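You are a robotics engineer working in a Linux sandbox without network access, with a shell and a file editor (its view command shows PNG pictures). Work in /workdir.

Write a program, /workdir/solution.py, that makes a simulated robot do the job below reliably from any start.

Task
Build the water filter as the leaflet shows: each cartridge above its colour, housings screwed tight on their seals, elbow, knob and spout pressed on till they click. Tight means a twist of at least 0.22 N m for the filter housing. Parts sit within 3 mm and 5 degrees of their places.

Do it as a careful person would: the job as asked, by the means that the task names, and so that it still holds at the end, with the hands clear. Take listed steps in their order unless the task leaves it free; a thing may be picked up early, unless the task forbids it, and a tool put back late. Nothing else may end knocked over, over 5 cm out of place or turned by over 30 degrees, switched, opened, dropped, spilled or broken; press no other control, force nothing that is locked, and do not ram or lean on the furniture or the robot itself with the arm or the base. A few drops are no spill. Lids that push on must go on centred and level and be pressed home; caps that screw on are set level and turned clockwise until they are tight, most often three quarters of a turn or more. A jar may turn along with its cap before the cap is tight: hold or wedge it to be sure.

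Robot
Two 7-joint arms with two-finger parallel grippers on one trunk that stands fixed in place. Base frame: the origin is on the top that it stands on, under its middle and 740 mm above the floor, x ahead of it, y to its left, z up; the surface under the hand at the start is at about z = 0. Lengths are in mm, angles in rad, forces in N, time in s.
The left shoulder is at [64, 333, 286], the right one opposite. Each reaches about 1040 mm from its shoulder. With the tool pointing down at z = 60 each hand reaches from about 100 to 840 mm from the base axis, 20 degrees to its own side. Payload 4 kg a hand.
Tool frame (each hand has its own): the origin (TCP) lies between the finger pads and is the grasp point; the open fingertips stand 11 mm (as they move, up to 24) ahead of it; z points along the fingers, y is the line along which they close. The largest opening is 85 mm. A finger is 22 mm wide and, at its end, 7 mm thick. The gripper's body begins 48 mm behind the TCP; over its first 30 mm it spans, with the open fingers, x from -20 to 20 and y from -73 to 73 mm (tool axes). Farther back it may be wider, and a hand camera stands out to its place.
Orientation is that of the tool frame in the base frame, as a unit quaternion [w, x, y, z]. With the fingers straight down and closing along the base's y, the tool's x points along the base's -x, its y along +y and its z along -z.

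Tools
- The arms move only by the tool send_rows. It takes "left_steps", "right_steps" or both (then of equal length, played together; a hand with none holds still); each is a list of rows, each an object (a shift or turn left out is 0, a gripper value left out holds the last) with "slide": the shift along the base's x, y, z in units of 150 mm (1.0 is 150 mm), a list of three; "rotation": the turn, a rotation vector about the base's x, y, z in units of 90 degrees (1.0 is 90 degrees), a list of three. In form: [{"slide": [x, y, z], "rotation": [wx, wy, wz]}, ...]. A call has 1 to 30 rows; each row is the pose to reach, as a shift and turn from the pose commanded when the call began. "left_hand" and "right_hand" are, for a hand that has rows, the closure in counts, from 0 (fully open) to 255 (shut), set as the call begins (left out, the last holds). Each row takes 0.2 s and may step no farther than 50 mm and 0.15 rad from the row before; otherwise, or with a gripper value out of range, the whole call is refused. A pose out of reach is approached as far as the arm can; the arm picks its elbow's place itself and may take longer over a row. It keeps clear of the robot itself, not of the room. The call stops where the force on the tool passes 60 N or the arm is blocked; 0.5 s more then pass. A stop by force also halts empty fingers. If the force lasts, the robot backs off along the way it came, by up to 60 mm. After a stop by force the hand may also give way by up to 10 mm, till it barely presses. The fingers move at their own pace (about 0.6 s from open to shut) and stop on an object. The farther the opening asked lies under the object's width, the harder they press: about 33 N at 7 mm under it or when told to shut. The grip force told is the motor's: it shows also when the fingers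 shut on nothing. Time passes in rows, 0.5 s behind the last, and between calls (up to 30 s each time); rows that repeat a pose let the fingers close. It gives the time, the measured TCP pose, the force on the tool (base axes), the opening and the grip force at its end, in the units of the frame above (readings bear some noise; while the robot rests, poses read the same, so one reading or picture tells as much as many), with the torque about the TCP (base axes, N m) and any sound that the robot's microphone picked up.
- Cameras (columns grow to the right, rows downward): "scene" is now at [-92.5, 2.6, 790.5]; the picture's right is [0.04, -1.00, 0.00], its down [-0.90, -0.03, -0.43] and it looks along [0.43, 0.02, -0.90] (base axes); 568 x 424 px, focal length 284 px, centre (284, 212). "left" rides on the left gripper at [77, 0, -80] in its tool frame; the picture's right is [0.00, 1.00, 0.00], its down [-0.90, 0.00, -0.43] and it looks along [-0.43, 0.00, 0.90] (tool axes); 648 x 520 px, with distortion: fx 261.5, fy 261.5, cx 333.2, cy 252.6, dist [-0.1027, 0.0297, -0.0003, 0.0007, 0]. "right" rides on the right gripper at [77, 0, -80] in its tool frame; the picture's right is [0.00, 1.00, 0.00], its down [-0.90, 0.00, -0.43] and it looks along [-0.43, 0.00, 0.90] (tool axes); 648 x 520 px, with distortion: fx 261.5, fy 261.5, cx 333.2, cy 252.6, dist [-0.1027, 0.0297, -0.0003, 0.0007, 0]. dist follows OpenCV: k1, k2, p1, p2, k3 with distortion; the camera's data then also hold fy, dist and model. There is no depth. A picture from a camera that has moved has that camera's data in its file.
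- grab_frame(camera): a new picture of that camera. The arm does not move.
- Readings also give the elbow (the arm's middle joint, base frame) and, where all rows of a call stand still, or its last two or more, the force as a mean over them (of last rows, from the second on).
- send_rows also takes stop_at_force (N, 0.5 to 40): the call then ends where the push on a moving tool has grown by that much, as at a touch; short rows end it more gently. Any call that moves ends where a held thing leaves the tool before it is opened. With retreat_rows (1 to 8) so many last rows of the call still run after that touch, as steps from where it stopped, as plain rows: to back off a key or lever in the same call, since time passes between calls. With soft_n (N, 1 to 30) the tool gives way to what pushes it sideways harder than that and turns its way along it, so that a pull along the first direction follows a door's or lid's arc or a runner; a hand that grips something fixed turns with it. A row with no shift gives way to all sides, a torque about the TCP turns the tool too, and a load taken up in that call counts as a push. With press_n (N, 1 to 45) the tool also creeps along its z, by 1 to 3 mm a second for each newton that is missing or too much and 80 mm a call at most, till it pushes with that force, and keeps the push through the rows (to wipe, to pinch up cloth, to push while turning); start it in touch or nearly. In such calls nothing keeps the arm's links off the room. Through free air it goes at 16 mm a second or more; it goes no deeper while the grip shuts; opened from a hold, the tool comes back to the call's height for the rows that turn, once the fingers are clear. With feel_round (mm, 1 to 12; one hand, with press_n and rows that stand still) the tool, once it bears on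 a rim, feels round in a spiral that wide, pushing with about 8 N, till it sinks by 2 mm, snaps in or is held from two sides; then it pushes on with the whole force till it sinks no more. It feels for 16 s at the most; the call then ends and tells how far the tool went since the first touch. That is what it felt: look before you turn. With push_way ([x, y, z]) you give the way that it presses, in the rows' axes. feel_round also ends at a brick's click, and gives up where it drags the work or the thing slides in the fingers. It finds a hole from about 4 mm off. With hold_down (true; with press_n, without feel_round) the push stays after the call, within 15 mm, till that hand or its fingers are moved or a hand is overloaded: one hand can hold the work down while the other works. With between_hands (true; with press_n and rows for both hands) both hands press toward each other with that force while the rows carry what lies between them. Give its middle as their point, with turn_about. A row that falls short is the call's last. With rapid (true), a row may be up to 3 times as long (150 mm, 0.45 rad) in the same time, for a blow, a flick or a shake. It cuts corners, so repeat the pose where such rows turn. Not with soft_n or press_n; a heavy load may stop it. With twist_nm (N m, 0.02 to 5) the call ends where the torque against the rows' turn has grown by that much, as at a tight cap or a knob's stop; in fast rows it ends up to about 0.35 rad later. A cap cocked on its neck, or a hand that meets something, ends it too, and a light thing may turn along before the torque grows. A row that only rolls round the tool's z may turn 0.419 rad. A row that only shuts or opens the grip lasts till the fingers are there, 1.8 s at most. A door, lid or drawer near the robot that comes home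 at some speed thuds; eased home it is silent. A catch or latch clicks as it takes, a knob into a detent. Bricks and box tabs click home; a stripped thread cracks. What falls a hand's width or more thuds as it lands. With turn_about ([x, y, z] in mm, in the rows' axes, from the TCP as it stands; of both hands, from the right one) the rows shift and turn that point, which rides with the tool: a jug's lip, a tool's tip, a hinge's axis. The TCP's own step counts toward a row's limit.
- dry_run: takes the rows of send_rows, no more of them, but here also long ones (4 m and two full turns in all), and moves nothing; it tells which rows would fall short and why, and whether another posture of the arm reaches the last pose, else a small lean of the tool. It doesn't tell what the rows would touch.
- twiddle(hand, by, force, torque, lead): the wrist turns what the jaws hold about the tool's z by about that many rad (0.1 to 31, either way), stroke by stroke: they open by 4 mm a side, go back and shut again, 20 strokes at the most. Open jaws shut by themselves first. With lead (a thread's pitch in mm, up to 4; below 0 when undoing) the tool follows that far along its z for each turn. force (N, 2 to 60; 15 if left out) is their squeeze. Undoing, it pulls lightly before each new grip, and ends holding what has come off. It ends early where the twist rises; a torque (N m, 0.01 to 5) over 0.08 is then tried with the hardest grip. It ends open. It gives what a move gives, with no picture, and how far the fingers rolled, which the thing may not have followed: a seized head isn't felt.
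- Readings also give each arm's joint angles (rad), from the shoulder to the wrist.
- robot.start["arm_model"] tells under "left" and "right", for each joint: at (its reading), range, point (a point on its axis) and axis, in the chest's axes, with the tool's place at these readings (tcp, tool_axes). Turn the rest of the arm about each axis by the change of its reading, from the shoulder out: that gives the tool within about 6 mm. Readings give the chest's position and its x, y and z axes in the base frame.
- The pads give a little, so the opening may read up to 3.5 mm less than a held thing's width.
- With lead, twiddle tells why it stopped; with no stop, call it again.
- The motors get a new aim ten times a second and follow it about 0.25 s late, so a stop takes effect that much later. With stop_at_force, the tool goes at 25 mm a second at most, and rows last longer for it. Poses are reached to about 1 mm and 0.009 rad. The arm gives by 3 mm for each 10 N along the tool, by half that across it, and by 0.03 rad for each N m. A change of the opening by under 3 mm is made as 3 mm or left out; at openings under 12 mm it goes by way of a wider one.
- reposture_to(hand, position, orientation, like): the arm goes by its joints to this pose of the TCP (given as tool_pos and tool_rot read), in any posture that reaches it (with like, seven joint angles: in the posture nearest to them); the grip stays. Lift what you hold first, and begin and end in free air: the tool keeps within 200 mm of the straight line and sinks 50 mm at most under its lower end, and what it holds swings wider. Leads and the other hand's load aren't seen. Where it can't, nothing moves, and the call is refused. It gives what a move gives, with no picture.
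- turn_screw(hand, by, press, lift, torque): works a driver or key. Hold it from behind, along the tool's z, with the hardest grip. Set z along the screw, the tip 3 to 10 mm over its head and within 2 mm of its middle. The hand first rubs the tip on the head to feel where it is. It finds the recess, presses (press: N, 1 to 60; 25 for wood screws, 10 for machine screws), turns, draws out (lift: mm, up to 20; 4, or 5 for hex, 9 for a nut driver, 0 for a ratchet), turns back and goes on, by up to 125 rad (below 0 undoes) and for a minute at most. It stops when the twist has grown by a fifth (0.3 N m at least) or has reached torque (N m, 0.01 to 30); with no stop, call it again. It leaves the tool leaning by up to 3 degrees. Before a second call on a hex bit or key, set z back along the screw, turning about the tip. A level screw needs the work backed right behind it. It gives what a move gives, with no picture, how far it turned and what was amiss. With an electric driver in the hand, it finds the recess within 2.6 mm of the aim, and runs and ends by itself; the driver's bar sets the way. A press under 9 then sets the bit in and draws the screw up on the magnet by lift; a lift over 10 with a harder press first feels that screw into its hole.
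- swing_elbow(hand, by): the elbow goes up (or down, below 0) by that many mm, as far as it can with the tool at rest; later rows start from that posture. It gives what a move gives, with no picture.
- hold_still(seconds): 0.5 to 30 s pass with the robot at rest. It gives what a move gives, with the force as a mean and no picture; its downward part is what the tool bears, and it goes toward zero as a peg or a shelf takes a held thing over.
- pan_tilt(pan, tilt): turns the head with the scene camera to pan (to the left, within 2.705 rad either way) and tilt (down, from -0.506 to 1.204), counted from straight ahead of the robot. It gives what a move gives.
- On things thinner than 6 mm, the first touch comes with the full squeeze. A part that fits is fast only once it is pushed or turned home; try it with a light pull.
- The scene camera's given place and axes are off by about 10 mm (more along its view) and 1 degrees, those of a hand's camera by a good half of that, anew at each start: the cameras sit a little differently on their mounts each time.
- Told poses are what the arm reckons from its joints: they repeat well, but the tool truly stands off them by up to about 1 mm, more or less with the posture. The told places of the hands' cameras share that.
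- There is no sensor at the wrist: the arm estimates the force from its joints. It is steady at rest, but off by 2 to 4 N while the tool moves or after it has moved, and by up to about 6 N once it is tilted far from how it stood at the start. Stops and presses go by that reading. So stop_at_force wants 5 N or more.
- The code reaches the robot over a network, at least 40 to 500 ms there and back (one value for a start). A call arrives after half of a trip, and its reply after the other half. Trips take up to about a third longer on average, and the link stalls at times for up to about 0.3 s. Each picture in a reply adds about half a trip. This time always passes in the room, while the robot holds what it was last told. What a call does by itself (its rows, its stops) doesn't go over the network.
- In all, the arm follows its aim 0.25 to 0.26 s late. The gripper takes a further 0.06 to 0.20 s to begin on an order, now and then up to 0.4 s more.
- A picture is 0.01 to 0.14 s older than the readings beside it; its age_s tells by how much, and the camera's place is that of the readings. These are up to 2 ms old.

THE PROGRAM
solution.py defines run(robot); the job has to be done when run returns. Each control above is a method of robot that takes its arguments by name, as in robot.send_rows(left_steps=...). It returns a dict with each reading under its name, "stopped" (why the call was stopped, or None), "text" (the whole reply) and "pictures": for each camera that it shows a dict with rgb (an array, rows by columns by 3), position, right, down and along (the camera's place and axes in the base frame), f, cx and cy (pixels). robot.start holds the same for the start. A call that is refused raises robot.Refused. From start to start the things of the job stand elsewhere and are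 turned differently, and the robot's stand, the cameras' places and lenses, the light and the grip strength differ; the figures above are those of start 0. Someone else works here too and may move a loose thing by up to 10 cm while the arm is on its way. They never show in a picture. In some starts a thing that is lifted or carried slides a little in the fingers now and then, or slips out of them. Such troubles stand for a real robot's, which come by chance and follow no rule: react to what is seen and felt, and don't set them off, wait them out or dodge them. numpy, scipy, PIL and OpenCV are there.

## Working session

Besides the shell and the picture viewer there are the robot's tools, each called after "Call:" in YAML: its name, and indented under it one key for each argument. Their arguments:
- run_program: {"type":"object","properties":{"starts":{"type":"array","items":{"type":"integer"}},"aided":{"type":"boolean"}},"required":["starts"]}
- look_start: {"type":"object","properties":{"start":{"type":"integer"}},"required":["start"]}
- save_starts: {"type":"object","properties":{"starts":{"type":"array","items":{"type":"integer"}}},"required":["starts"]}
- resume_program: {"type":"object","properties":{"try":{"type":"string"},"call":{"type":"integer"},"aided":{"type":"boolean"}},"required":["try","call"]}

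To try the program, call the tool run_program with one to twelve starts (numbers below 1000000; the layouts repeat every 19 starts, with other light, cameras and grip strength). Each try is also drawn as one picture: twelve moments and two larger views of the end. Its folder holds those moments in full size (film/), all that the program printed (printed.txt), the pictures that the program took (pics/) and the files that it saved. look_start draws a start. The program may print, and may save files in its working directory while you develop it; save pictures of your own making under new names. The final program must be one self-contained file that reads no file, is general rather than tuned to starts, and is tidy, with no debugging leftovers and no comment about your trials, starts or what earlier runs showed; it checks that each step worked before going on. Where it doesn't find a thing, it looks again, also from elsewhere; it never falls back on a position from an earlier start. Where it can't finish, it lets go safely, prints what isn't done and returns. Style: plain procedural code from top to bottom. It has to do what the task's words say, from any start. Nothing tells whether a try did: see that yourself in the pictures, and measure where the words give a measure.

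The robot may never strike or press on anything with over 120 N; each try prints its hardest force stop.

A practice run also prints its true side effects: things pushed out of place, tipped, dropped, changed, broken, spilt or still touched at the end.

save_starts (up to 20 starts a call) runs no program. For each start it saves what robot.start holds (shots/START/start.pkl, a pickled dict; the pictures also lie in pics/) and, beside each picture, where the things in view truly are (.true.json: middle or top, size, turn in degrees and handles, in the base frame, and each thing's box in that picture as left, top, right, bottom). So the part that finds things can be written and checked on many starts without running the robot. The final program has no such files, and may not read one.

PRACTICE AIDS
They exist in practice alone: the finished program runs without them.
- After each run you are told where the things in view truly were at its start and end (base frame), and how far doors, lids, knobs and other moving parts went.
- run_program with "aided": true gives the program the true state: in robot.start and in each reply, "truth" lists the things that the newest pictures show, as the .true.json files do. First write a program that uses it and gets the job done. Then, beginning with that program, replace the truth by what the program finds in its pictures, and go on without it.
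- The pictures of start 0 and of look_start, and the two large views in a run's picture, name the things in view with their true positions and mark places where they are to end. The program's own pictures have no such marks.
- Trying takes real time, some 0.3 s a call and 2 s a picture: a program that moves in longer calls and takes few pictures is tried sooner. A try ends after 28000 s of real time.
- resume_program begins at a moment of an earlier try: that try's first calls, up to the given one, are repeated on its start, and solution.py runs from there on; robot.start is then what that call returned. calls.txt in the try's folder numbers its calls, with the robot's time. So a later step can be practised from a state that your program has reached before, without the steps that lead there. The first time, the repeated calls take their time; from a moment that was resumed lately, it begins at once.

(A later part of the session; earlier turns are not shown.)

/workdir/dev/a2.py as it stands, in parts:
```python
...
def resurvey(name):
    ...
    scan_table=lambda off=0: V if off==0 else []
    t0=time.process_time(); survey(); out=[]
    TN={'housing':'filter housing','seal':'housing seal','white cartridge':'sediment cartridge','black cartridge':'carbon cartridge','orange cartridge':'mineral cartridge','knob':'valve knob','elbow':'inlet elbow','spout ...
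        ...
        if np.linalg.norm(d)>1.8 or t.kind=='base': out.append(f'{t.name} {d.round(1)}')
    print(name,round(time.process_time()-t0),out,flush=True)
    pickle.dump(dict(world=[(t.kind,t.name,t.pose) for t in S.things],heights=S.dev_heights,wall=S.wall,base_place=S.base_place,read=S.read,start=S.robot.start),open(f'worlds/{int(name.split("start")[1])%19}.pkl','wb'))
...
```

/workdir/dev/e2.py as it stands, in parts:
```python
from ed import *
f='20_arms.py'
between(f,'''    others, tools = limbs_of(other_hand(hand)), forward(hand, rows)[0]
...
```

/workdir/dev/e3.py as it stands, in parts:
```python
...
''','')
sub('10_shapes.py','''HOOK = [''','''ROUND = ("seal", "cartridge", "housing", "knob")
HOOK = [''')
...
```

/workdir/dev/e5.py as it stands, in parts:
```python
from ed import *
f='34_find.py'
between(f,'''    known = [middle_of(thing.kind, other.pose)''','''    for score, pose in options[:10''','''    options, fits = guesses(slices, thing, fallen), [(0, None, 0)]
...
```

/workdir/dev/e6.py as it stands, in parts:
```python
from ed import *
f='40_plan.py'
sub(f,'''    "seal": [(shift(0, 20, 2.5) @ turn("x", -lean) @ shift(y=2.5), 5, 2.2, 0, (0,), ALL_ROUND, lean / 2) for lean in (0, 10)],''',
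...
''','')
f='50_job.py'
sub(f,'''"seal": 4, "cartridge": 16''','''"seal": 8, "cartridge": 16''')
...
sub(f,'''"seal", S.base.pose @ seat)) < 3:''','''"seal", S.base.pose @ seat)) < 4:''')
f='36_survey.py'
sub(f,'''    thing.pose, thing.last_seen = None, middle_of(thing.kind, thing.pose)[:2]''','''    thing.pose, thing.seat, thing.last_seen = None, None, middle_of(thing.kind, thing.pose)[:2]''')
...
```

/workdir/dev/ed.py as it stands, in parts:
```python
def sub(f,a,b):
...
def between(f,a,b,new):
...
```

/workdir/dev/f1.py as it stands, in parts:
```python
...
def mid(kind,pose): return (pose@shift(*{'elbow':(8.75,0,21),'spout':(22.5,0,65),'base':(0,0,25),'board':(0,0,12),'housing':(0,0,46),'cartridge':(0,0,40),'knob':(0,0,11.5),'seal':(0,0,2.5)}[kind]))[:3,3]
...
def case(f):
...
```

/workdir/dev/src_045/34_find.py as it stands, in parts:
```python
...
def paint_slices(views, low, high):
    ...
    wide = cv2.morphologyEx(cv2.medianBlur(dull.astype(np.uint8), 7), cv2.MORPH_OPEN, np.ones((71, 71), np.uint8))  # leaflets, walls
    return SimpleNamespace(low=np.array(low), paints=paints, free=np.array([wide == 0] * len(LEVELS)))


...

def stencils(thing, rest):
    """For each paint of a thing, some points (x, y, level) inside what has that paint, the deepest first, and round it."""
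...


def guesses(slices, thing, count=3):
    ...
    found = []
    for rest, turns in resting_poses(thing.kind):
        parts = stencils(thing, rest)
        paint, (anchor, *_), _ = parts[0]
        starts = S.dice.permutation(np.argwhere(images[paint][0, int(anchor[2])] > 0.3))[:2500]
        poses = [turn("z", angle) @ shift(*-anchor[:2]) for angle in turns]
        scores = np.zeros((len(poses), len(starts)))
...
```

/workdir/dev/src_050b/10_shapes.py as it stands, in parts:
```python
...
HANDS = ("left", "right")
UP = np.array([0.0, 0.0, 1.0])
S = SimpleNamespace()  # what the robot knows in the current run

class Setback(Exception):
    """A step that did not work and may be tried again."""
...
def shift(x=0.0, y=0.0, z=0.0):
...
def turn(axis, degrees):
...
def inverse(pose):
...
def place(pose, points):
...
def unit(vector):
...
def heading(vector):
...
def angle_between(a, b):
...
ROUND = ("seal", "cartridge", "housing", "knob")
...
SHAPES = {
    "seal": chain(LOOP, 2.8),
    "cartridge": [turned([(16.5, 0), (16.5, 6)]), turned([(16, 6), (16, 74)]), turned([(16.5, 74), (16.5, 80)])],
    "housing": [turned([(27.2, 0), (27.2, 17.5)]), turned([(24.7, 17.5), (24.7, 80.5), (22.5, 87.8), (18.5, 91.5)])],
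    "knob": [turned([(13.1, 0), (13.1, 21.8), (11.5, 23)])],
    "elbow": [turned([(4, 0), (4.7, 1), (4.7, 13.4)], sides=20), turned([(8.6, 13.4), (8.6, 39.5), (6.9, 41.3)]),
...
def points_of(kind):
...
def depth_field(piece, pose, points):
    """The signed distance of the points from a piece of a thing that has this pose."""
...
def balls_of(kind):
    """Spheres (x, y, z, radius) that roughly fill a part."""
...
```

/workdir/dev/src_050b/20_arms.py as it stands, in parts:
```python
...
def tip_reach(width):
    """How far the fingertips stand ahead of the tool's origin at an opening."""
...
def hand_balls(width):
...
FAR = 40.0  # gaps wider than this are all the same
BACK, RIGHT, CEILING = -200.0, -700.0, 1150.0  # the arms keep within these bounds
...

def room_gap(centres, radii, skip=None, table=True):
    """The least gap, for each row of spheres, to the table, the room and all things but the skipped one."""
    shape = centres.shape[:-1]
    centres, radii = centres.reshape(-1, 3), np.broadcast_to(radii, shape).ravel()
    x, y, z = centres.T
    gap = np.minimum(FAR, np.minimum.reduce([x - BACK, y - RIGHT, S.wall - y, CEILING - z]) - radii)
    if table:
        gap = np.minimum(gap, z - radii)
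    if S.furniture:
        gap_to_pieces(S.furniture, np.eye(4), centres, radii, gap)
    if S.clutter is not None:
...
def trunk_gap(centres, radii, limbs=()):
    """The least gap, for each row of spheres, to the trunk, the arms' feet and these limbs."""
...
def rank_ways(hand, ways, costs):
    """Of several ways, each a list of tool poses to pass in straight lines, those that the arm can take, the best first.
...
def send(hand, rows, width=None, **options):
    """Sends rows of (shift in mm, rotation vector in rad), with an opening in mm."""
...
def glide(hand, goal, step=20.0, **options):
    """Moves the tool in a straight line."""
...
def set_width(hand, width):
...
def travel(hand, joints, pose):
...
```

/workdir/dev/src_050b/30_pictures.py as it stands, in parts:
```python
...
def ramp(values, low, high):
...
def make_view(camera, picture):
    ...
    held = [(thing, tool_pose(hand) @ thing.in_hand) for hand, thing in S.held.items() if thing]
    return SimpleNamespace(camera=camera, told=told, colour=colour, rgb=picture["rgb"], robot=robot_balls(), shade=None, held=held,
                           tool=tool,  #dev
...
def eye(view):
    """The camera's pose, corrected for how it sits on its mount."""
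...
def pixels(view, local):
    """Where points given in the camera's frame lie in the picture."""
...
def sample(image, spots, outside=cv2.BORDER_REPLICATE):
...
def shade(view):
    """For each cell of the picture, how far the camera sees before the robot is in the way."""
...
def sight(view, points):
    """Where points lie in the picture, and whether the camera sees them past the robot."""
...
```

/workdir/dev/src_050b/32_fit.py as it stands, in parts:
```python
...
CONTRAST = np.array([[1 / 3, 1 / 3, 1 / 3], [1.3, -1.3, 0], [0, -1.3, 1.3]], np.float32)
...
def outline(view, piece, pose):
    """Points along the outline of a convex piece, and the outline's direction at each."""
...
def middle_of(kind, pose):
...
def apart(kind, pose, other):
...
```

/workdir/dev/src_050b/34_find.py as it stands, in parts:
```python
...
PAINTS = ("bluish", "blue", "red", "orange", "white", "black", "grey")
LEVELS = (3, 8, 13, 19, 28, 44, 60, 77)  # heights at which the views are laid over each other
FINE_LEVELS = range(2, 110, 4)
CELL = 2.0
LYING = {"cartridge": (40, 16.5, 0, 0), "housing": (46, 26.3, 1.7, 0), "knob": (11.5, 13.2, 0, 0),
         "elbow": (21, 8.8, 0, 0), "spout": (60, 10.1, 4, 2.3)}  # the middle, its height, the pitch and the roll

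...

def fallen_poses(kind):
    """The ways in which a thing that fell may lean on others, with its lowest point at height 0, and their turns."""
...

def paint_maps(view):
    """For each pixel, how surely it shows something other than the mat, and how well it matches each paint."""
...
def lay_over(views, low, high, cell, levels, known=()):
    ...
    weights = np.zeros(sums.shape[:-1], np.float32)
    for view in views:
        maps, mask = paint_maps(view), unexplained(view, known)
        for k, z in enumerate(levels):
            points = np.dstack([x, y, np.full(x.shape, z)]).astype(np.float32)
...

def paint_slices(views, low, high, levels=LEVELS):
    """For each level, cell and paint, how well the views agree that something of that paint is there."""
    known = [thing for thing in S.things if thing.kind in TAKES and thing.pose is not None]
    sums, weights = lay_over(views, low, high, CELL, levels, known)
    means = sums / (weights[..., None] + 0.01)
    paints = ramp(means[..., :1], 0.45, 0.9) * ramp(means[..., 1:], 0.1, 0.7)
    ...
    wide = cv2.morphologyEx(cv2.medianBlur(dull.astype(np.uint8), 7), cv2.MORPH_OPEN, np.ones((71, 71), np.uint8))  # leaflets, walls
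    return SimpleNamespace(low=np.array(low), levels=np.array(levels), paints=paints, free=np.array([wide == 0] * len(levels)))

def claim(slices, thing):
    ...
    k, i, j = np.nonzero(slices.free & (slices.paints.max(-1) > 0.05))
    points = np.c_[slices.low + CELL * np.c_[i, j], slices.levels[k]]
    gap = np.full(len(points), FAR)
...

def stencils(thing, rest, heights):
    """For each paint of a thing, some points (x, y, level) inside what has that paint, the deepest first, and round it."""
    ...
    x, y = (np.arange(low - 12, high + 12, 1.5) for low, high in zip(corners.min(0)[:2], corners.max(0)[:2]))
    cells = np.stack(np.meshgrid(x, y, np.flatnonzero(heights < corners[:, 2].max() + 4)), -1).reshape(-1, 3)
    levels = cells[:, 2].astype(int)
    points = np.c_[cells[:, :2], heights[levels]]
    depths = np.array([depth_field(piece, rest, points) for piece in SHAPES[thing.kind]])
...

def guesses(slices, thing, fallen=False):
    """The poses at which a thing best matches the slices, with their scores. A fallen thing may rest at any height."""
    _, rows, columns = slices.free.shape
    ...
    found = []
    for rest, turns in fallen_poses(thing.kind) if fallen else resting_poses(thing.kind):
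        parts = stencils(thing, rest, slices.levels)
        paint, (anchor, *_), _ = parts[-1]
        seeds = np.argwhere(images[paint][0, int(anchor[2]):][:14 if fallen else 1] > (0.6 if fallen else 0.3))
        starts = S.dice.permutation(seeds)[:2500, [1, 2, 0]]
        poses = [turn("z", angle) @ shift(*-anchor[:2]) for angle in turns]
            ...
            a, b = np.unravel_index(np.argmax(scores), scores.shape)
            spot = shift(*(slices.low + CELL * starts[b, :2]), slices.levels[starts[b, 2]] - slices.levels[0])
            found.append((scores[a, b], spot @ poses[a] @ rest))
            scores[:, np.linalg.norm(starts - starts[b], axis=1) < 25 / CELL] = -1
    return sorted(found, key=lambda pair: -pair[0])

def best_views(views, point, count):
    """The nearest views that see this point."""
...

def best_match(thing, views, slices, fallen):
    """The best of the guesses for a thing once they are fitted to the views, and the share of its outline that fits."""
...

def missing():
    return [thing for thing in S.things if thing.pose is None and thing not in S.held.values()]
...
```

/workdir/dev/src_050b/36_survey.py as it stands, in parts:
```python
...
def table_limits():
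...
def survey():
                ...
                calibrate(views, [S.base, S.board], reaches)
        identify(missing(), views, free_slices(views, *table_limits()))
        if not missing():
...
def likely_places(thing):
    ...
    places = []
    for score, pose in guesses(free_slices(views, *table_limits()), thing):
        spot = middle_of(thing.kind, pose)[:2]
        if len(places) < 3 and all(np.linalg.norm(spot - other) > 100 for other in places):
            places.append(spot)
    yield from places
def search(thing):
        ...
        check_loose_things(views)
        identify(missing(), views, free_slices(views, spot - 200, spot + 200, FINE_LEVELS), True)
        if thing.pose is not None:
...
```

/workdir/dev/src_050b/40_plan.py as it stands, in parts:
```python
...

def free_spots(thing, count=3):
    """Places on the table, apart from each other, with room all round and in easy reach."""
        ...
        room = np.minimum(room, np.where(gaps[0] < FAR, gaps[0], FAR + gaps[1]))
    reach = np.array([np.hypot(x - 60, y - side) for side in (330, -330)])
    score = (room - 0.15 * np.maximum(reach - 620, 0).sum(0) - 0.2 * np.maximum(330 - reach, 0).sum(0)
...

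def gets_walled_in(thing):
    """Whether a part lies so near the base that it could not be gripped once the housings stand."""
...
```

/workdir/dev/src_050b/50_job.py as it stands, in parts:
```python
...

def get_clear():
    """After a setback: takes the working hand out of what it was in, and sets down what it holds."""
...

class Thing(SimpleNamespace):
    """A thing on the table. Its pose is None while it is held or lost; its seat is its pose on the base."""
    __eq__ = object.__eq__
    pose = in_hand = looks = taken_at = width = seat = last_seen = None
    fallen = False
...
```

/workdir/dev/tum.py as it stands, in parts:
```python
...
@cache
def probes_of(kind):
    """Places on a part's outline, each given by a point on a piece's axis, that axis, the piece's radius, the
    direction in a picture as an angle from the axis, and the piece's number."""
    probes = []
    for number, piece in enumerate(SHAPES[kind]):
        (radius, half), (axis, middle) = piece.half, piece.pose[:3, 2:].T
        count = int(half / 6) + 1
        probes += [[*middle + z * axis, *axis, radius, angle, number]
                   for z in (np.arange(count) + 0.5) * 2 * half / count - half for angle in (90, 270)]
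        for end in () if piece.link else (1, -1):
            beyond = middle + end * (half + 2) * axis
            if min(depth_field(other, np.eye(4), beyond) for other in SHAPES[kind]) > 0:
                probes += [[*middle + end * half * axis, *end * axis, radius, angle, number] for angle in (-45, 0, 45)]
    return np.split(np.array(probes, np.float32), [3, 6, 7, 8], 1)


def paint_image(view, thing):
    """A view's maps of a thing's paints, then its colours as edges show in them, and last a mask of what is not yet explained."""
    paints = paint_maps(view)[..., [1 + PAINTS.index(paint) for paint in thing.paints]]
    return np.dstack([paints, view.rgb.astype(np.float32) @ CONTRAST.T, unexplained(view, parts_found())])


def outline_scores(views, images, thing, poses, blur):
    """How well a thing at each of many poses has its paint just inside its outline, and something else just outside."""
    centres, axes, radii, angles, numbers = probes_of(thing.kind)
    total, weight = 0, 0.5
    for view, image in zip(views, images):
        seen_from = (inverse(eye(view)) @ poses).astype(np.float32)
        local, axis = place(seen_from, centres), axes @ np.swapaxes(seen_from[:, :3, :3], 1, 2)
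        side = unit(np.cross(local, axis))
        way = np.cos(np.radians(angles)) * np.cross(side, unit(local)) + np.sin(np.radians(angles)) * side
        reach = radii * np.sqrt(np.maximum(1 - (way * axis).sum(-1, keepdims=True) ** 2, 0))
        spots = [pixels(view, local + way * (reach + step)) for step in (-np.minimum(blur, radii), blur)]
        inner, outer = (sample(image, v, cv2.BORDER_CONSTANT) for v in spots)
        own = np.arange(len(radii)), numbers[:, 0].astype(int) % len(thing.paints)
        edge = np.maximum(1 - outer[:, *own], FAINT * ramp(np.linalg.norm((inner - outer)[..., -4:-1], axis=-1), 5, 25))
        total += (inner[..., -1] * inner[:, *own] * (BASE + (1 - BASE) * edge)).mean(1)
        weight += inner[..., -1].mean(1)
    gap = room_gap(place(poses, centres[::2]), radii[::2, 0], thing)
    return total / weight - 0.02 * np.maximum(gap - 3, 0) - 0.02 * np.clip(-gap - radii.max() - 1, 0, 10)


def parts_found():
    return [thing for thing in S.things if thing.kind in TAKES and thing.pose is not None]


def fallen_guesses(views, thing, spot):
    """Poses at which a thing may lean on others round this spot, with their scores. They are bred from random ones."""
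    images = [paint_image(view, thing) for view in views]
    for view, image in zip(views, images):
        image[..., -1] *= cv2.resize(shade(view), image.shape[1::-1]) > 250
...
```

```bash
cat /tmp/bash_jobs.1000/fea9f589f283/stdout /tmp/bash_jobs.1000/fea9f589f283/stderr | cut -c1-140
```

```text
start9_420_6 black cartridge 90 12s 0.59/0.77:1@91 0.58/0.76:0@89 0.51/0.46:12@92
start12_275_6 black cartridge 90 8s 0.62/0.77:0@90 0.62/0.79:0@90 0.50/0.43:8@72
start6_746_9 elbow 90 12s 0.68/0.93:1@91 0.63/0.93:1@92 0.61/0.92:1@89
start8_742_9 elbow 90 12s 0.61/0.93:1@90 0.58/0.52:4@65 0.58/0.95:1@92
start9_854_9 elbow 90 10s 0.62/0.93:1@91 0.60/0.94:1@88 0.58/0.93:1@89
start16_990_9 elbow 90 9s 0.64/0.92:1@90 0.62/0.92:1@89 0.60/0.93:1@91
start9_781_9 elbow 90 8s 0.65/0.92:1@89 0.57/0.66:2@61 0.57/0.93:1@91
start12_822_9 elbow 90 11s 0.62/0.90:1@88 0.58/0.90:1@89 0.55/0.48:18@153
start18_663_3 housing 0 14s 0.59/0.78:2@1 0.50/0.49:5@175 0.46/0.37:24@45
start11_496_4 housing 92 9s 0.69/0.81:0@92 0.56/0.80:0@92 0.53/0.41:14@81
start16_696_3 housing 92 11s 0.71/0.90:1@91 0.53/0.33:10@87 0.47/0.90:1@91
start1_1740_4 housing 0 8s 0.56/0.76:1@0 0.46/0.35:14@175 0.41/0.39:8@174
start12_509_2 housing 0 7s 0.52/0.82:1@0 0.46/0.37:2@175 0.43/0.26:27@177
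start14_582_3 housing 0 5s 0.53/0.78:3@0 0.47/0.39:5@175 0.44/0.77:3@1
start61_1015_3 housing 92 5s 0.67/0.94:0@92 0.58/0.94:0@92 0.53/0.48:18@92
start61_659_2 housing 92 5s 0.71/0.92:1@92 0.51/0.45:14@86 0.48/0.44:5@80
start61_805_2 housing 0 5s 0.56/0.60:1@0 0.47/0.27:15@178 0.46/0.26:3@170
start62_263_3 housing 92 6s 0.64/0.93:1@91 0.52/0.93:1@91 0.49/0.49:14@84
start14_698_8 knob 0 11s 0.80/0.98:1@0 0.79/0.97:1@180 0.57/0.98:2@177
start14_635_8 knob 0 11s 0.85/1.00:2@179 0.85/0.99:2@1 0.62/0.99:2@3
start16_858_8 knob 0 4s 0.81/0.90:1@1 0.78/0.91:2@178 0.65/0.51:11@38
start6_358_5 orange cartridge 0 13s 0.71/0.79:1@0 0.70/0.79:1@180 0.58/0.79:1@0
start9_354_5 orange cartridge 0 10s 0.71/0.78:2@0 0.71/0.78:2@180 0.58/0.78:2@180
start38_542_12 seal None 14s 0.86/0.99:-@0 0.86/1.00:-@180 0.64/0.99:-@0
start6_230_11 seal 0 16s 0.56/0.63:96@168 0.56/0.63:96@12 0.47/0.63:96@12
start6_269_11 seal 14 18s 0.80/0.83:1@167 0.79/0.83:1@13 0.56/0.84:1@14
start6_308_11 seal 14 16s 0.81/0.88:1@14 0.80/0.88:1@166 0.59/0.87:1@15
start10_241_10 seal 25 12s 0.81/0.89:1@155 0.81/0.88:1@25 0.75/0.88:1@25
start12_202_12 seal 21 13s 0.76/0.97:1@20 0.76/0.97:1@160 0.70/0.97:1@20
start13_281_11 seal 24 18s 0.79/0.93:1@155 0.79/0.93:1@25 0.53/0.93:1@155
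start13_371_10 seal 1 20s 0.74/0.87:1@179 0.74/0.87:1@1 0.54/0.77:7@15
start13_482_10 seal 0 23s 0.75/0.81:1@180 0.74/0.82:1@0 0.57/0.71:5@10
start13_583_10 seal 1 22s 0.75/0.85:2@1 0.75/0.85:1@179 0.60/0.85:2@1
start13_695_10 seal 80 21s 0.58/0.80:1@80 0.57/0.80:1@100 0.45/0.57:3@82
start13_920_10 seal None 15s 0.41/0.45:-@98 0.41/0.46:-@82 0.37/0.42:-@97
start17_230_11 seal 0 19s 0.85/0.92:2@0 0.85/0.92:2@180 0.67/0.89:2@180
start9_255_11 seal 0 18s 0.56/0.88:1@4 0.56/0.89:2@176 0.33/0.63:8@22
start13_222_10 seal 0 21s 0.54/0.90:2@1 0.54/0.91:1@179 0.35/0.89:2@3
start3_198_12 seal 0 20s 0.84/0.98:0@180 0.84/0.98:1@0 0.65/0.98:1@0
start3_239_12 seal 0 20s 0.86/0.99:1@1 0.86/0.99:1@179 0.64/0.99:1@1
start12_290_10 seal 0 18s 0.86/0.95:1@180 0.86/0.96:2@0 0.66/0.96:2@0
start12_376_11 seal 0 14s 0.61/0.99:1@179 0.60/0.99:1@0 0.45/0.98:1@179
start16_234_12 seal 23 18s 0.77/0.96:1@157 0.76/0.97:1@23 0.71/0.97:1@23
start16_395_11 seal 0 7s 0.55/0.94:1@1 0.54/0.95:1@179 0.34/0.55:3@39
start6_332_13 spout None 13s 0.64/0.55:-@94 0.55/0.54:-@94 0.54/0.56:-@90
start8_861_13 spout 94 19s 0.68/0.53:2@95 0.55/0.54:1@93 0.51/0.52:6@95
start61_1328_13 spout 89 9s 0.70/0.61:2@91 0.54/0.55:3@89 0.50/0.58:9@92
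start61_1551_13 spout 89 10s 0.69/0.62:2@89 0.54/0.51:2@89 0.50/0.43:161@100
start61_2031_13 spout 76 10s 0.65/0.65:2@77 0.58/0.64:2@77 0.50/0.47:8@86
start61_2212_13 spout 76 9s 0.65/0.65:2@77 0.60/0.64:2@77 0.53/0.50:7@85
start61_659_13 spout None 7s 0.35/0.00:-@165 0.35/0.10:-@86 0.34/0.30:-@91
start17_354_7 white cartridge 0 19s 0.57/0.67:1@1 0.53/0.62:3@0 0.49/0.40:156@100
start11_305_7 white cartridge 0 17s 0.57/0.74:2@179 0.57/0.74:2@1 0.52/0.68:3@180
start16_349_7 white cartridge 0 19s 0.57/0.63:1@1 0.57/0.62:1@179 0.53/0.39:9@1
start16_380_7 white cartridge 0 15s 0.62/0.65:1@179 0.62/0.66:1@1 0.54/0.41:9@179
start16_507_7 white cartridge 41 9s 0.63/0.71:1@139 0.63/0.68:2@42 0.53/0.51:7@141
start16_644_7 white cartridge None 5s 0.36/0.09:-@143 0.32/0.14:-@163 0.32/0.10:-@141
start16_671_7 white cartridge 41 8s 0.66/0.71:2@42 0.66/0.71:2@138 0.53/0.42:11@139
```

```bash
cd /workdir/dev; cat > /tmp/e.py <<'E'
from ed import *
sub('20_arms.py','''def room_gap(centres, radii, skip=None, table=True):
    """The least gap, for each row of spheres, to the table, the room and all things but the skipped one."""
    shape = centres.shape[:-1]
    centres, radii = centres.reshape(-1, 3), np.broadcast_to(radii, shape).ravel()
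    x, y, z = centres.T
    gap = np.minimum(FAR, np.minimum.reduce([x - BACK, y - RIGHT, S.wall - y, CEILING - z]) - radii)
    if table:
        gap = np.minimum(gap, z - radii)
    if S.furniture:
''','''def room_gap(centres, radii, skip=None, table=True, fences=True):
    """The least gap, for each row of spheres, to the table, the room and all things but the skipped one."""
    shape = centres.shape[:-1]
    centres, radii = centres.reshape(-1, 3), np.broadcast_to(radii, shape).ravel()
    x, y, z = centres.T
    gap = np.minimum(FAR, np.minimum.reduce([x - BACK, y - RIGHT, S.wall - y, CEILING - z]) - radii)
    if table:
        gap = np.minimum(gap, z - radii)
    if fences and S.furniture:
''')
f='34_find.py'
sub(f,'''FINE_LEVELS = range(2, 110, 4)
''','')
sub(f,'"elbow": (21, 8.8, 0, 0)','"elbow": (21, 8.6, 0, 0)')
between(f,'def fallen_poses(kind):','def paint_maps','')
sub(f,'''def paint_slices(views, low, high, levels=LEVELS):
    """For each level, cell and paint, how well the views agree that something of that paint is there."""
    known = [thing for thing in S.things if thing.kind in TAKES and thing.pose is not None]
    sums, weights = lay_over(views, low, high, CELL, levels, known)
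''','''def parts_found():
    return [thing for thing in S.things if thing.kind in TAKES and thing.pose is not None]


def paint_slices(views, low, high):
    """For each level, cell and paint, how well the views agree that something of that paint is there."""
    sums, weights = lay_over(views, low, high, CELL, LEVELS, parts_found())
''')
sub(f,'''    return SimpleNamespace(low=np.array(low), levels=np.array(levels), paints=paints, free=np.array([wide == 0] * len(levels)))''',
'''    return SimpleNamespace(low=np.array(low), paints=paints, free=np.array([wide == 0] * len(LEVELS)))''')
sub(f,'LEVELS = (3, 8, 13, 19, 28, 44, 60, 77)  #','LEVELS = np.array([3, 8, 13, 19, 28, 44, 60, 77])  #')
sub(f,'slices.levels[k]]','LEVELS[k]]')
sub(f,'def stencils(thing, rest, heights):','def stencils(thing, rest):')
sub(f,'np.flatnonzero(heights < corners','np.flatnonzero(LEVELS < corners')
sub(f,'heights[levels]]','LEVELS[levels]]')
sub(f,'''def guesses(slices, thing, fallen=False):
    """The poses at which a thing best matches the slices, with their scores. A fallen thing may rest at any height."""''',
'''def guesses(slices, thing):
    """The resting poses at which a thing best matches the slices, with their scores."""''')
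sub(f,'''    for rest, turns in fallen_poses(thing.kind) if fallen else resting_poses(thing.kind):
        parts = stencils(thing, rest, slices.levels)
        paint, (anchor, *_), _ = parts[-1]
        seeds = np.argwhere(images[paint][0, int(anchor[2]):][:14 if fallen else 1] > (0.6 if fallen else 0.3))
''','''    for rest, turns in resting_poses(thing.kind):
        parts = stencils(thing, rest)
        paint, (anchor, *_), _ = parts[-1]
        seeds = np.argwhere(images[paint][0, None, int(anchor[2])] > 0.3)
''')
sub(f,'''            spot = shift(*(slices.low + CELL * starts[b, :2]), slices.levels[starts[b, 2]] - slices.levels[0])
            found.append((scores[a, b], spot @ poses[a] @ rest))
''','''            found.append((scores[a, b], shift(*(slices.low + CELL * starts[b, :2])) @ poses[a] @ rest))
''')
sub(f,'''def best_views(views, point, count):''','''@cache
def probes_of(kind):
    """Places on a part's outline. Each is a point on a piece's axis, that axis, the piece's radius, the direction in
    a picture as an angle from the axis, and the piece's number."""
    probes = []
    for number, piece in enumerate(SHAPES[kind]):
        (radius, half), (axis, middle) = piece.half, piece.pose[:3, 2:].T
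        count = int(half / 6) + 1
        probes += [[*middle + z * axis, *axis, radius, angle, number]
                   for z in (np.arange(count) + 0.5) * 2 * half / count - half for angle in (90, 270)]
        for end in () if piece.link else (1, -1):
            if min(depth_field(other, np.eye(4), middle + end * (half + 2) * axis) for other in SHAPES[kind]) > 0:
                probes += [[*middle + end * half * axis, *end * axis, radius, angle, number] for angle in (-45, 0, 45)]
    return np.split(np.array(probes, np.float32), [3, 6, 7, 8], 1)


def paint_image(view, thing):
    """A view's maps of a thing's paints, then three of its colours, and last a mask of what may show the thing."""
    paints = paint_maps(view)[..., [1 + PAINTS.index(paint) for paint in thing.paints]]
    mask = unexplained(view, parts_found()) * (cv2.resize(shade(view), view.rgb.shape[1::-1]) > 250)
    return np.dstack([paints, view.rgb.astype(np.float32) @ CONTRAST.T, mask])


def outline_scores(views, images, thing, poses, blur):
    """For each of many poses: how well a thing has its paint just inside its outline, and something else just outside.
    Poses that float, or reach into other things, score less."""
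    centres, axes, radii, angles, numbers = probes_of(thing.kind)
    probe, paint = np.arange(len(radii)), numbers[:, 0].astype(int) % len(thing.paints)
    total, weight = 0, 0.5
    for view, image in zip(views, images):
        seen_from = (inverse(eye(view)) @ poses).astype(np.float32)
        local, axis = place(seen_from, centres), axes @ np.swapaxes(seen_from[:, :3, :3], 1, 2)
        side = unit(np.cross(local, axis))
        way = np.cos(np.radians(angles)) * np.cross(side, unit(local)) + np.sin(np.radians(angles)) * side
        reach = radii * np.sqrt(np.maximum(1 - (way * axis).sum(-1, keepdims=True) ** 2, 0))
        inner, outer = (sample(image, pixels(view, local + way * (reach + step)), cv2.BORDER_CONSTANT)
                        for step in (-np.minimum(blur, radii), blur))
        edge = np.maximum(1 - outer[:, probe, paint], 0.3 * ramp(np.linalg.norm((inner - outer)[..., -4:-1], axis=-1), 5, 25))
        total += (inner[..., -1] * inner[:, probe, paint] * (0.15 + 0.85 * edge)).mean(1)
        weight += inner[..., -1].mean(1)
    gap = room_gap(place(poses, centres[::2]), radii[::2, 0], thing, fences=False)
    return total / weight - 0.02 * np.maximum(gap - 3, 0) - 0.02 * np.clip(-gap - radii.max() - 1, 0, 10)


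def random_poses(views, images, thing, low, high, count=24000):
    """Poses that put some bit of a thing where the views agree on its paint, not far above the table or other things."""
    points = S.dice.uniform((*low, 0), (*high, 110), (min(int(np.prod(np.subtract(high, low)) / 200), 2000), 1000, 3))
    points, paint, clear, weight = points.astype(np.float32), 0, 0, 0.5
    for view, image in zip(views, images):
        marks = np.dstack([image[..., :-4].max(-1), unexplained(view, [S.base]), np.ones(image.shape[:2], np.float32)])
        marks = sample(marks * image[..., -1:], sight(view, points)[0], cv2.BORDER_CONSTANT)
        paint, clear, weight = paint + marks[..., 0], clear + marks[..., 0] * marks[..., 1], weight + marks[..., 2]
    points, odds = points[paint > 0.55 * weight], 0.003 + (clear / weight)[paint > 0.55 * weight] ** 2
    gap = room_gap(points[:, None], 0, thing, fences=False)
    points, odds = (v[(gap > 0) & (gap < 35)] for v in (points, odds))
    if not len(points):
        return np.zeros((0, 4, 4))
    cells = np.unique(points // 25, axis=0, return_inverse=True)[1]
    odds /= np.maximum(np.bincount(cells)[cells], 20)
    angles, poses = S.dice.uniform(0, 360, (count, 3)), np.tile(np.eye(4), (count, 1, 1))
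    angles[::2, 1] = S.dice.normal(0 if thing.kind == "seal" else 90, 15, count // 2)
    poses[:, :3, :3] = Rotation.from_euler("ZYZ", angles, degrees=True).as_matrix()
    bits = S.dice.choice(probes_of(thing.kind)[0], count)
    poses[:, :3, 3] = S.dice.choice(points, count, p=odds / odds.sum()) - place(poses, bits[:, None])[:, 0]
    return poses


def fallen_guesses(views, images, thing, low, high, brood=600):
    """A few poses at which a thing may lie or lean in any way at all. They are bred from random ones."""
    centres, _, radii, *_ = probes_of(thing.kind)
    size, poses = np.linalg.norm(centres.std(0)) + radii.max() / 2, random_poses(views, images, thing, low, high)
    for blur, count in ((5, 800), (4.5, 300), (3.5, 100), (2.5, 40), (2, 4)) if len(poses) else ():
        scores = np.concatenate([outline_scores(views, images, thing, poses[k:k + 3000], blur) for k in range(0, len(poses), 3000)])
        for _ in range(10):
            sorts = np.c_[place(poses, centres.mean(0)[None])[:, 0] // 25, np.rint(poses[:, :3, 2]),
                          np.rint(poses[:, :3, 0]) * (thing.kind not in ROUND)]
            order = np.argsort(-scores)
            keep = order[np.sort(np.unique(sorts[order], axis=0, return_index=True)[1])[:count]]  # the best of each sort
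            scale, about = blur * S.dice.uniform(0.3, 1.2, (brood, 1)) ** 2, S.dice.choice(centres, brood)
            steps = np.tile(np.eye(4), (brood, 1, 1))
            steps[:, :3, :3] = Rotation.from_rotvec(S.dice.normal(0, (1, 1, 2), (brood, 3)) * scale / size).as_matrix()
            steps[:, :3, 3] = S.dice.normal(0, 0.7, (brood, 3)) * scale + about - place(steps, about[:, None])[:, 0]
            young = poses[keep[(S.dice.random(brood) ** 2 * len(keep)).astype(int)]] @ steps
            poses, scores = np.vstack([poses[keep], young]), np.r_[scores[keep], outline_scores(views, images, thing, young, blur)]
    return poses[:4]


def turned_over(kind, pose):
    return pose @ shift(z=points_of(kind)[:, 2].max()) @ turn("x", 180)


def rests_near(kind, pose):
    """The resting poses that differ little from this one."""
    found = []
    for rest, _ in resting_poses(kind):
        rest = turn("z", heading(pose[:3, 2]) - heading(rest[:3, 2])) @ rest
        rest = shift(*(middle_of(kind, pose) - middle_of(kind, rest))[:2]) @ rest
        if angle_between(rest[:3, 2], pose[:3, 2]) < 12 and apart(kind, rest, pose) < 4 and (kind in ROUND or rest[:3, 0] @ pose[:3, 0] > 0.9):
            found.append(rest)
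    return found


def best_views(views, point, count):''')
between(f,'def best_match(thing','def missing():','''def match(thing, views, images, pose, fallen):
    """Fits a guess to the views. Gives its merit, in which resting flat counts a little, its pose and its share."""
    thing.fallen = False
    play = [4, 4, 4, 15, 15, 15] if fallen else play_of(thing, pose, 4)
    pose, share = fit(best_views(views, middle_of(thing.kind, pose), 5), thing, pose, play)
    if thing.kind in ("seal", "cartridge") and pose[2, 2] < 0:
        pose = turned_over(thing.kind, pose)
    score = outline_scores(views, images, thing, pose[None], 2.5)[0]
    note(f"  guess {score:.2f} {fallen}", thing, pose, share)  #dev
    return SimpleNamespace(merit=(score + share + 0.1 * (not fallen)) * (share > 0.45), pose=pose, share=share, fallen=fallen)


def identify(things, views, low, high):
    """Looks for missing things in a part of the table, and sets the poses of those that are there."""
    slices = paint_slices(views, low, high)
    for thing in S.things:
        if thing.pose is not None:
            claim(slices, thing)
    for thing in things:
        images, options = [paint_image(view, thing) for view in views], guesses(slices, thing)
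        found = [match(thing, views, images, pose, False) for score, pose in options[:6] if score > max(0.3, options[0][0] - 0.2)]
        best = max(found, key=lambda one: one.merit, default=None)
        if not best or best.share < 0.85 or best.merit < 1.2:
            spot = middle_of(thing.kind, best.pose) if best and best.merit > 1.2 else None
            near = views if spot is None else best_views(views, spot, 5)
            region = (low, high) if spot is None else (spot[:2] - 80, spot[:2] + 80)
            for pose in fallen_guesses(near, [images[views.index(view)] for view in near], thing, *region):
                found.append(match(thing, views, images, pose, True))
                found += [match(thing, views, images, rest, False) for rest in rests_near(thing.kind, found[-1].pose)]
            best = max(found, key=lambda one: one.merit, default=None)
        if best and best.merit > 1.05:
            thing.pose, thing.fallen = best.pose, best.fallen
            note(f"taken {best.merit:.2f} {best.fallen}", thing, best.pose, best.share)  #dev
            claim(slices, thing)


''')
f='36_survey.py'
sub(f,"identify(missing(), views, free_slices(views, *table_limits()))","identify(missing(), views, *table_limits())")
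sub(f,"identify(missing(), views, free_slices(views, spot - 200, spot + 200, FINE_LEVELS), True)","identify(missing(), views, spot - 200, spot + 200)")
sub(f,'''    for score, pose in guesses(free_slices(views, *table_limits()), thing):
        spot = middle_of(thing.kind, pose)[:2]
        if len(places) < 3 and all(np.linalg.norm(spot - other) > 100 for other in places):
''','''    for pose in fallen_guesses(views, [paint_image(view, thing) for view in views], thing, *table_limits()):
        spot = middle_of(thing.kind, pose)[:2]
        if all(np.linalg.norm(spot - other) > 100 for other in places):
''')
sub('30_pictures.py','return SimpleNamespace(camera=camera, told=told,','return Record(camera=camera, told=told,')
sub('10_shapes.py','''class Setback(Exception):''','''class Record(SimpleNamespace):
    """Fields that are equal only to themselves."""
    __eq__ = object.__eq__


class Setback(Exception):''')
sub('50_job.py','''class Thing(SimpleNamespace):
    """A thing on the table. Its pose is None while it is held or lost; its seat is its pose on the base."""
    __eq__ = object.__eq__
''','''class Thing(Record):
    """A thing on the table. Its pose is None while it is held or lost; its seat is its pose on the base."""
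''')
E
PYTHONPATH=. python /tmp/e.py; head -12 t1.py; cat > f3.py <<'E'
exec(open('f1.py').read())
for f in sys.argv[1:]:
    c=case(f); t=c.thing; t0=time.process_time(); LOG=[]
    def note(text,thing=None,pose=None,share=0): LOG.append((text,share))
    V=[Record(**vars(v)) for v in c.views]; identify([t],V,c.spot-200,c.spot+200); dt=time.process_time()-t0
    print(f.split('/')[-1][:-4],t.name,c.truth and c.truth['tilt'],f'{dt:.0f}s','none' if t.pose is None else f"{LOG[-1][0]} {LOG[-1][1]:.2f} "+(f"err {np.linalg.norm(mid(t.kind,t.pose)-c.truth['centre']):.1f}" if c.truth else '-')+f" tilt {angle_between(t.pose[:3,2],UP):.0f}",flush=True)
E
export OMP_NUM_THREADS=1; python f3.py 050_start61_1328 050_start16_507 046_start8_861 & python f3.py 050_start12_822 046_start10_241 048_start16_349; wait
```

```text
import glob,pickle,time,json,sys
src=''.join(open(f).read() for f in sorted(glob.glob('/workdir/dev/src/*.py')))+open('/workdir/dev/aid.py').read()
exec(src)
class R: pass
def load(n):
    r=R(); r.start=pickle.load(open(f'/workdir/shots/{n}/start.pkl','rb'))
    tr={}
    for c in ('scene','left','right'):
        for t in json.load(open(f'/workdir/shots/{n}/pics/000_{c}.true.json'))['things']: tr[(t['name'],tuple(t['centre']))]=t
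    r.start['truth']=list(tr.values()); boot(r); truth_world(r); return r
050_start12 elbow 90 3s taken 1.61 False 0.89 err 1.0 tilt 90
050_start61_ spout 89 20s taken 1.31 False 0.68 err 3.7 tilt 92
046_start10 seal 25 14s taken 1.70 True 0.90 err 1.4 tilt 25
048_start16 white cartridge 0 15s taken 1.31 False 0.60 err 0.6 tilt 0
050_start16 white cartridge 41 20s taken 1.34 True 0.69 err 1.4 tilt 41
046_start8 spout 94 16s taken 1.29 False 0.53 err 1.0 tilt 93
```

```bash
cd /workdir/dev; python - <<'E'
s=open('a2.py').read()
s=s.replace("    t0=time.process_time(); survey(); out=[]","    global note\n    LOG=[]\n    def note(text,thing=None,pose=None,share=0):\n        if text.startswith('taken'): LOG.append(f'{thing.name[:5]}{text[5:].replace(\" False\",\"\")}/{share:.2f}' if float(text.split()[1])<1.4 or 'True' in text else '')\n    t0=time.process_time(); survey(); out=[]")
s=s.replace("out,flush=True)","out,[l for l in LOG if l],flush=True)")
open('a2.py','w').write(s)
E
export OMP_NUM_THREADS=1; python a2.py 050_start61 050_start64 050_start12 050_start14 > /tmp/o1 & python a2.py 050_start58 050_start62 050_start63 050_start65 > /tmp/o2; wait; cat /tmp/o1 /tmp/o2
```

```text
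Still running in the background as job /tmp/bash_jobs.1000/e46e0f0c2cec (pid 11399).
```

```bash
cat /tmp/o1 /tmp/o2; uptime
```

```text
050_start61 210 ['filter base [ 0.  -0.2 -0. ]', 'spout [-1.2 -0.7 -3.3]'] ['black 1.35/0.79', 'spout 1.14/0.55']
050_start64 128 ['filter base [0.7 1.  0. ]', 'housing [ 0.2 -0.4  2.2]', 'black cartridge [0.2 2.1 0. ]', 'seal [-0.3  2.1 -0.5]'] ['housi 1.65 True/0.97', 'black 1.29/0.76', 'elbow 1.56 True/0.91', 'spout 1.28/0.62']
050_start12 88 ['filter base [-0.2  0.1 -0. ]'] ['spout 1.39/0.66']
050_start14 107 ['filter base [ 0.  -0.9 -0. ]', 'seal board [ 0.3 -2.   0. ]', 'knob [-0.  -3.2 -0.5]', 'spout [-0.4 -2.2 -0.2]'] ['black 1.18/0.71', 'white 1.38/0.72']
050_start58 101 ['filter base [ 0.2 -0.2 -0. ]'] ['black 1.23/0.80', 'white 1.39/0.71', 'spout 1.30/0.56']
050_start62 113 ['filter base [ 0.   0.5 -0. ]'] []
050_start63 131 ['filter base [-0.9 -0.5 -0. ]'] ['black 1.20/0.75', 'white 1.36/0.70', 'spout 1.30/0.57']
050_start65 93 ['filter base [ 0.1 -0.2 -0. ]'] ['black 1.22/0.79', 'spout 1.34/0.72']
 11:39:45 up 10:13,  0 users,  load average: 1.21, 1.97, 1.90
```

```bash
cd /workdir/dev; cat > /tmp/e.py <<'E'
from ed import *
f='34_find.py'
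between(f,'def match(thing','def missing():','''def match(thing, views, images, pose, fallen):
    """Fits a guess to the nearest views. In its merit, resting flat counts a little."""
    thing.fallen, near = False, best_views(views, middle_of(thing.kind, pose), 5)
    pose, share = fit(near, thing, pose, [4, 4, 4, 15, 15, 15] if fallen else play_of(thing, pose, 4))
    if thing.kind in ("seal", "cartridge") and pose[2, 2] < 0:
        pose = turned_over(thing.kind, pose)
    score = outline_scores(near, images, thing, pose[None], 2.5)[0]
    note(f"  guess {score:.2f} {fallen}", thing, pose, share)  #dev
    return SimpleNamespace(merit=(score + share + 0.08 * (not fallen)) * (share > 0.45), pose=pose, share=share, fallen=fallen)


def best_match(thing, views, slices, region):
    """The best match for a thing. It is first sought resting flat, and if that leaves doubt, in any pose."""
    images, options = {id(view): paint_image(view, thing) for view in views}, guesses(slices, thing)
    found = [match(thing, views, images, pose, False) for score, pose in options[:6] if score > max(0.3, options[0][0] - 0.2)]
    best = max(found, key=lambda one: one.merit, default=None)
    if best and best.merit > 1.15:
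        if match(thing, views, images, best.pose, True).merit < best.merit - 0.03:
            return best
        spot = middle_of(thing.kind, best.pose)
        views, region = best_views(views, spot, 5), (spot[:2] - 80, spot[:2] + 80)
    for pose in fallen_guesses(views, images, thing, *region):
        found.append(match(thing, views, images, pose, True))
        found += [match(thing, views, images, rest, False) for rest in rests_near(thing.kind, found[-1].pose)]
    return max(found, key=lambda one: one.merit, default=None)


def identify(things, views, low, high):
    """Looks for missing things in a part of the table, and sets the poses of those that are there."""
    slices = paint_slices(views, low, high)
    for thing in S.things:
        if thing.pose is not None:
            claim(slices, thing)
    for thing in things:
        best = best_match(thing, views, slices, (low, high))
        if best and best.merit > 1.05:
            thing.pose, thing.fallen = best.pose, best.fallen
            note(f"taken {best.merit:.2f} {best.fallen}", thing, best.pose, best.share)  #dev
            claim(slices, thing)


''')
sub(f,'''def paint_image(view, thing):
    """A view's maps of a thing's paints, then three of its colours, and last a mask of what may show the thing."""
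    paints = paint_maps(view)[..., [1 + PAINTS.index(paint) for paint in thing.paints]]
    mask = unexplained(view, parts_found()) * (cv2.resize(shade(view), view.rgb.shape[1::-1]) > 250)
    return np.dstack([paints, view.rgb.astype(np.float32) @ CONTRAST.T, mask])
''','''def paint_images(views, thing):
    """For each view: the maps of a thing's paints, then three colours, and last a mask of what may show the thing."""
    paints = [1 + PAINTS.index(paint) for paint in thing.paints]
    return {view: np.dstack([paint_maps(view)[..., paints], view.rgb.astype(np.float32) @ CONTRAST.T,
                             unexplained(view, parts_found()) * (cv2.resize(shade(view), view.rgb.shape[1::-1]) > 250)])
            for view in views}
''')
sub(f,"{id(view): paint_image(view, thing) for view in views}","paint_images(views, thing)")
sub(f,'''    for view, image in zip(views, images):
        seen_from''','''    for view in views:
        seen_from''')
sub(f,"inner, outer = (sample(image, pixels","inner, outer = (sample(images[view], pixels")
sub(f,'''    for view, image in zip(views, images):
        marks = np.dstack''','''    for view in views:
        image = images[view]
        marks = np.dstack''')
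sub('36_survey.py',"[paint_image(view, thing) for view in views]","paint_images(views, thing)")
sub('10_shapes.py',"    __eq__ = object.__eq__\n","    __eq__, __hash__ = object.__eq__, object.__hash__\n")

# dragging
f='40_plan.py'
between(f,'def free_spots(thing','    reach = np.array([np.hypot','''def room_over(x, y, thing):
    """How much room there is round these places on the table, for a thing and a hand."""
    room = np.full(len(x), np.inf)
    for z in (5, 40, 110):
        centres = np.c_[x, y, np.full(len(x), z)][:, None]
        gaps = [np.minimum(room_gap(centres, r, thing, table=False), trunk_gap(centres, r + 40)) for r in (0, FAR)]
        room = np.minimum(room, np.where(gaps[0] < FAR, gaps[0], FAR + gaps[1]))
    return room


def free_spots(thing, count=3):
    """Places on the table, apart from each other, with room all round and in easy reach."""
    x, y = (v.ravel() for v in np.meshgrid(np.arange(130, 520, 15.0), S.base.pose[1, 3] + np.arange(-400, 360, 15.0)))
    room = room_over(x, y, thing)
''')
sub(f,'def gets_walled_in','''def plan_drag(thing):
    """A way to drag a part towards the open with the shut fingertips set on its top, or None."""
    balls, fist = balls_of(thing.kind), hand_balls(0)
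    centres, radii = place(thing.pose, balls[:, :3]), balls[:, 3]
    middle = np.average(centres, 0, radii ** 3)
    slides = np.array([turn("z", a)[:3, 0] * 45 for a in range(0, 360, 20)])
    gaps = np.array([room_gap(centres + k * slides[:, None], radii, thing, table=False) for k in (0, 0.3, 0.6, 1)])
    scores = room_over(*(middle + slides).T[:2], thing) - 10 * np.maximum(min(gaps[0, 0], 0) - gaps.min(0), 0)
    tops = (centres + radii[:, None] * UP)[np.argsort(np.linalg.norm(centres - middle, axis=1) - 3 * centres[:, 2])[:4]]
    ways = list(product(np.argsort(-scores)[:3], tops, ALL_ROUND, (0, -18, 18, -35, 35)))
    tools = np.array([shift(*top) @ turn("z", a) @ turn("y", 180 - tilt) @ shift(8 * np.sign(tilt), 0, -tip_reach(0))
                      for _, top, a, tilt in ways])
    ends = np.array([shift(*slides[k]) for k, *_ in ways]) @ tools
    costs = np.array([0.2 * (scores.max() - scores[k]) + abs(tilt) / 15 + 0.1 * np.linalg.norm((top - middle)[:2]) for k, top, _, tilt in ways])
    best = None
    for hand in HANDS:
        gap = np.minimum(*[grip_gap(hand, thing, shift(z=1) @ poses, 0, 0) for poses in (tools, ends)])
        clear = np.flatnonzero(gap > 1.5)
        lines = [[back(tools[k], 50), tools[k], ends[k], back(ends[k], 50)] for k in clear]
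        for cost, index, joints in rank_ways(hand, lines, (costs + 0.3 * np.maximum(10 - gap, 0))[clear])[:1]:
            if not best or cost < best.cost:
                best = SimpleNamespace(hand=hand, joints=joints, tool=tools[clear[index]], slide=slides[ways[clear[index]][0]], cost=cost)
    return best


def gets_walled_in''')
sub(f,"    balls, fist = balls_of(thing.kind), hand_balls(0)\n","    balls = balls_of(thing.kind)\n")
f='50_job.py'
sub(f,'def get_clear():','''def drag(thing):
    """Drags a part that no grip fits a little way towards the open."""
    way = plan_drag(thing)
    if not way:
        raise Setback(f"no grip found for the {thing.name}")
    hand, before = way.hand, middle_of(thing.kind, thing.pose)
    note(f"drag {hand} {way.slide} {way.tool[:3, 2]} {way.cost:.1f}", thing, thing.pose, 0)  #dev
    S.hand = hand
    set_width(hand, 0)
    travel(hand, way.joints, back(way.tool, 50))
    refind(hand, thing)
    glide(hand, shift(*middle_of(thing.kind, thing.pose) - before + 2 * UP) @ way.tool, 6, stop_at_force=15)
    press(hand, 8)
    send(hand, [(way.slide * k / 15, np.zeros(3)) for k in range(1, 16)], press_n=8, push_way=DOWN)
    lose(thing)
    draw_back(hand)


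def get_clear():''')
E
PYTHONPATH=. python /tmp/e.py; cat > x4.py <<'E'
exec(open('/workdir/dev/resume.py').read())
FROM=('050_start12',822)
def body():
    t=S.things[9]
    for _ in range(3):
        note(f'picks {len(picks_of(t,t.pose))}',t,t.pose,0)
        drag(t); search(t)
    note(f'picks {len(picks_of(t,t.pose))}',t,t.pose,0)
E
./mk.sh x4
```

```text
(no output)
```

Call:
resume_program:
  try: "050_start12"
  call: 822
  aided: true

```text
start 12: the program ran to its end; ended at 1856 s after 121 calls; force stops 0; side effects: none; picture: runs/051_start12/film.png
truly, at the start (base frame, mm): housing seal middle [259.0, 341.0, 19.0], turned -97.0 degrees; sediment cartridge middle [231.0, -17.0, 40.0], turned -178.0 degrees; housing seal middle [249.0, 257.0, 19.0], turned -97.0 degrees; carbon cartridge middle [58.0, 140.0, 40.0], turned 47.0 degrees; housing seal middle [238.0, 172.0, 19.0], turned -97.0 degrees; mineral cartridge middle [468.0, 354.0, 40.0], turned -8.0 degrees; filter housing middle [337.0, 494.0, 26.0], turned 5.0 degrees; filter housing middle [140.0, 494.0, 26.0], turned 20.0 degrees; filter housing middle [459.0, 435.0, 26.0], turned -23.0 degrees; inlet elbow middle [473.0, 514.0, 8.0], turned 41.0 degrees; valve knob middle [146.0, 278.0, 12.0], turned -62.0 degrees; swivel spout middle [448.0, 43.0, 9.0], turned 21.0 degrees; tap cover middle [400.0, -135.0, 19.0], turned -90.0 degrees; knurled clamp ring middle [320.0, -140.0, 12.0], turned -90.0 degrees; new tap cartridge middle [243.0, -145.0, 37.0], turned -90.0 degrees; filter base middle [365.0, 260.0, 25.0], turned -90.0 degrees
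truly, at the end (base frame, mm): housing seal middle [364.0, 260.0, 36.0], turned -67.0 degrees; sediment cartridge middle [364.0, 345.0, 74.0], turned -96.0 degrees; housing seal middle [365.0, 345.0, 36.0], turned -64.0 degrees; carbon cartridge middle [363.0, 260.0, 74.0], turned 0.0 degrees; housing seal middle [364.0, 175.0, 36.0], turned -62.0 degrees; mineral cartridge middle [363.0, 175.0, 74.0], turned -31.0 degrees; filter housing middle [364.0, 260.0, 85.0], turned 109.0 degrees; filter housing middle [364.0, 345.0, 85.0], turned 119.0 degrees; filter housing middle [363.0, 175.0, 85.0], turned -163.0 degrees; inlet elbow middle [446.0, 310.0, 8.0], turned -158.0 degrees; valve knob middle [339.0, 117.0, 50.0], turned -92.0 degrees; swivel spout middle [448.0, 43.0, 9.0], turned 21.0 degrees; filter leaflet middle [609.0, 260.0, 133.0], turned -90.0 degrees; filter base middle [364.0, 260.0, 25.0], turned -90.0 degrees; seal board middle [249.0, 257.0, 12.0], turned -97.0 degrees
```

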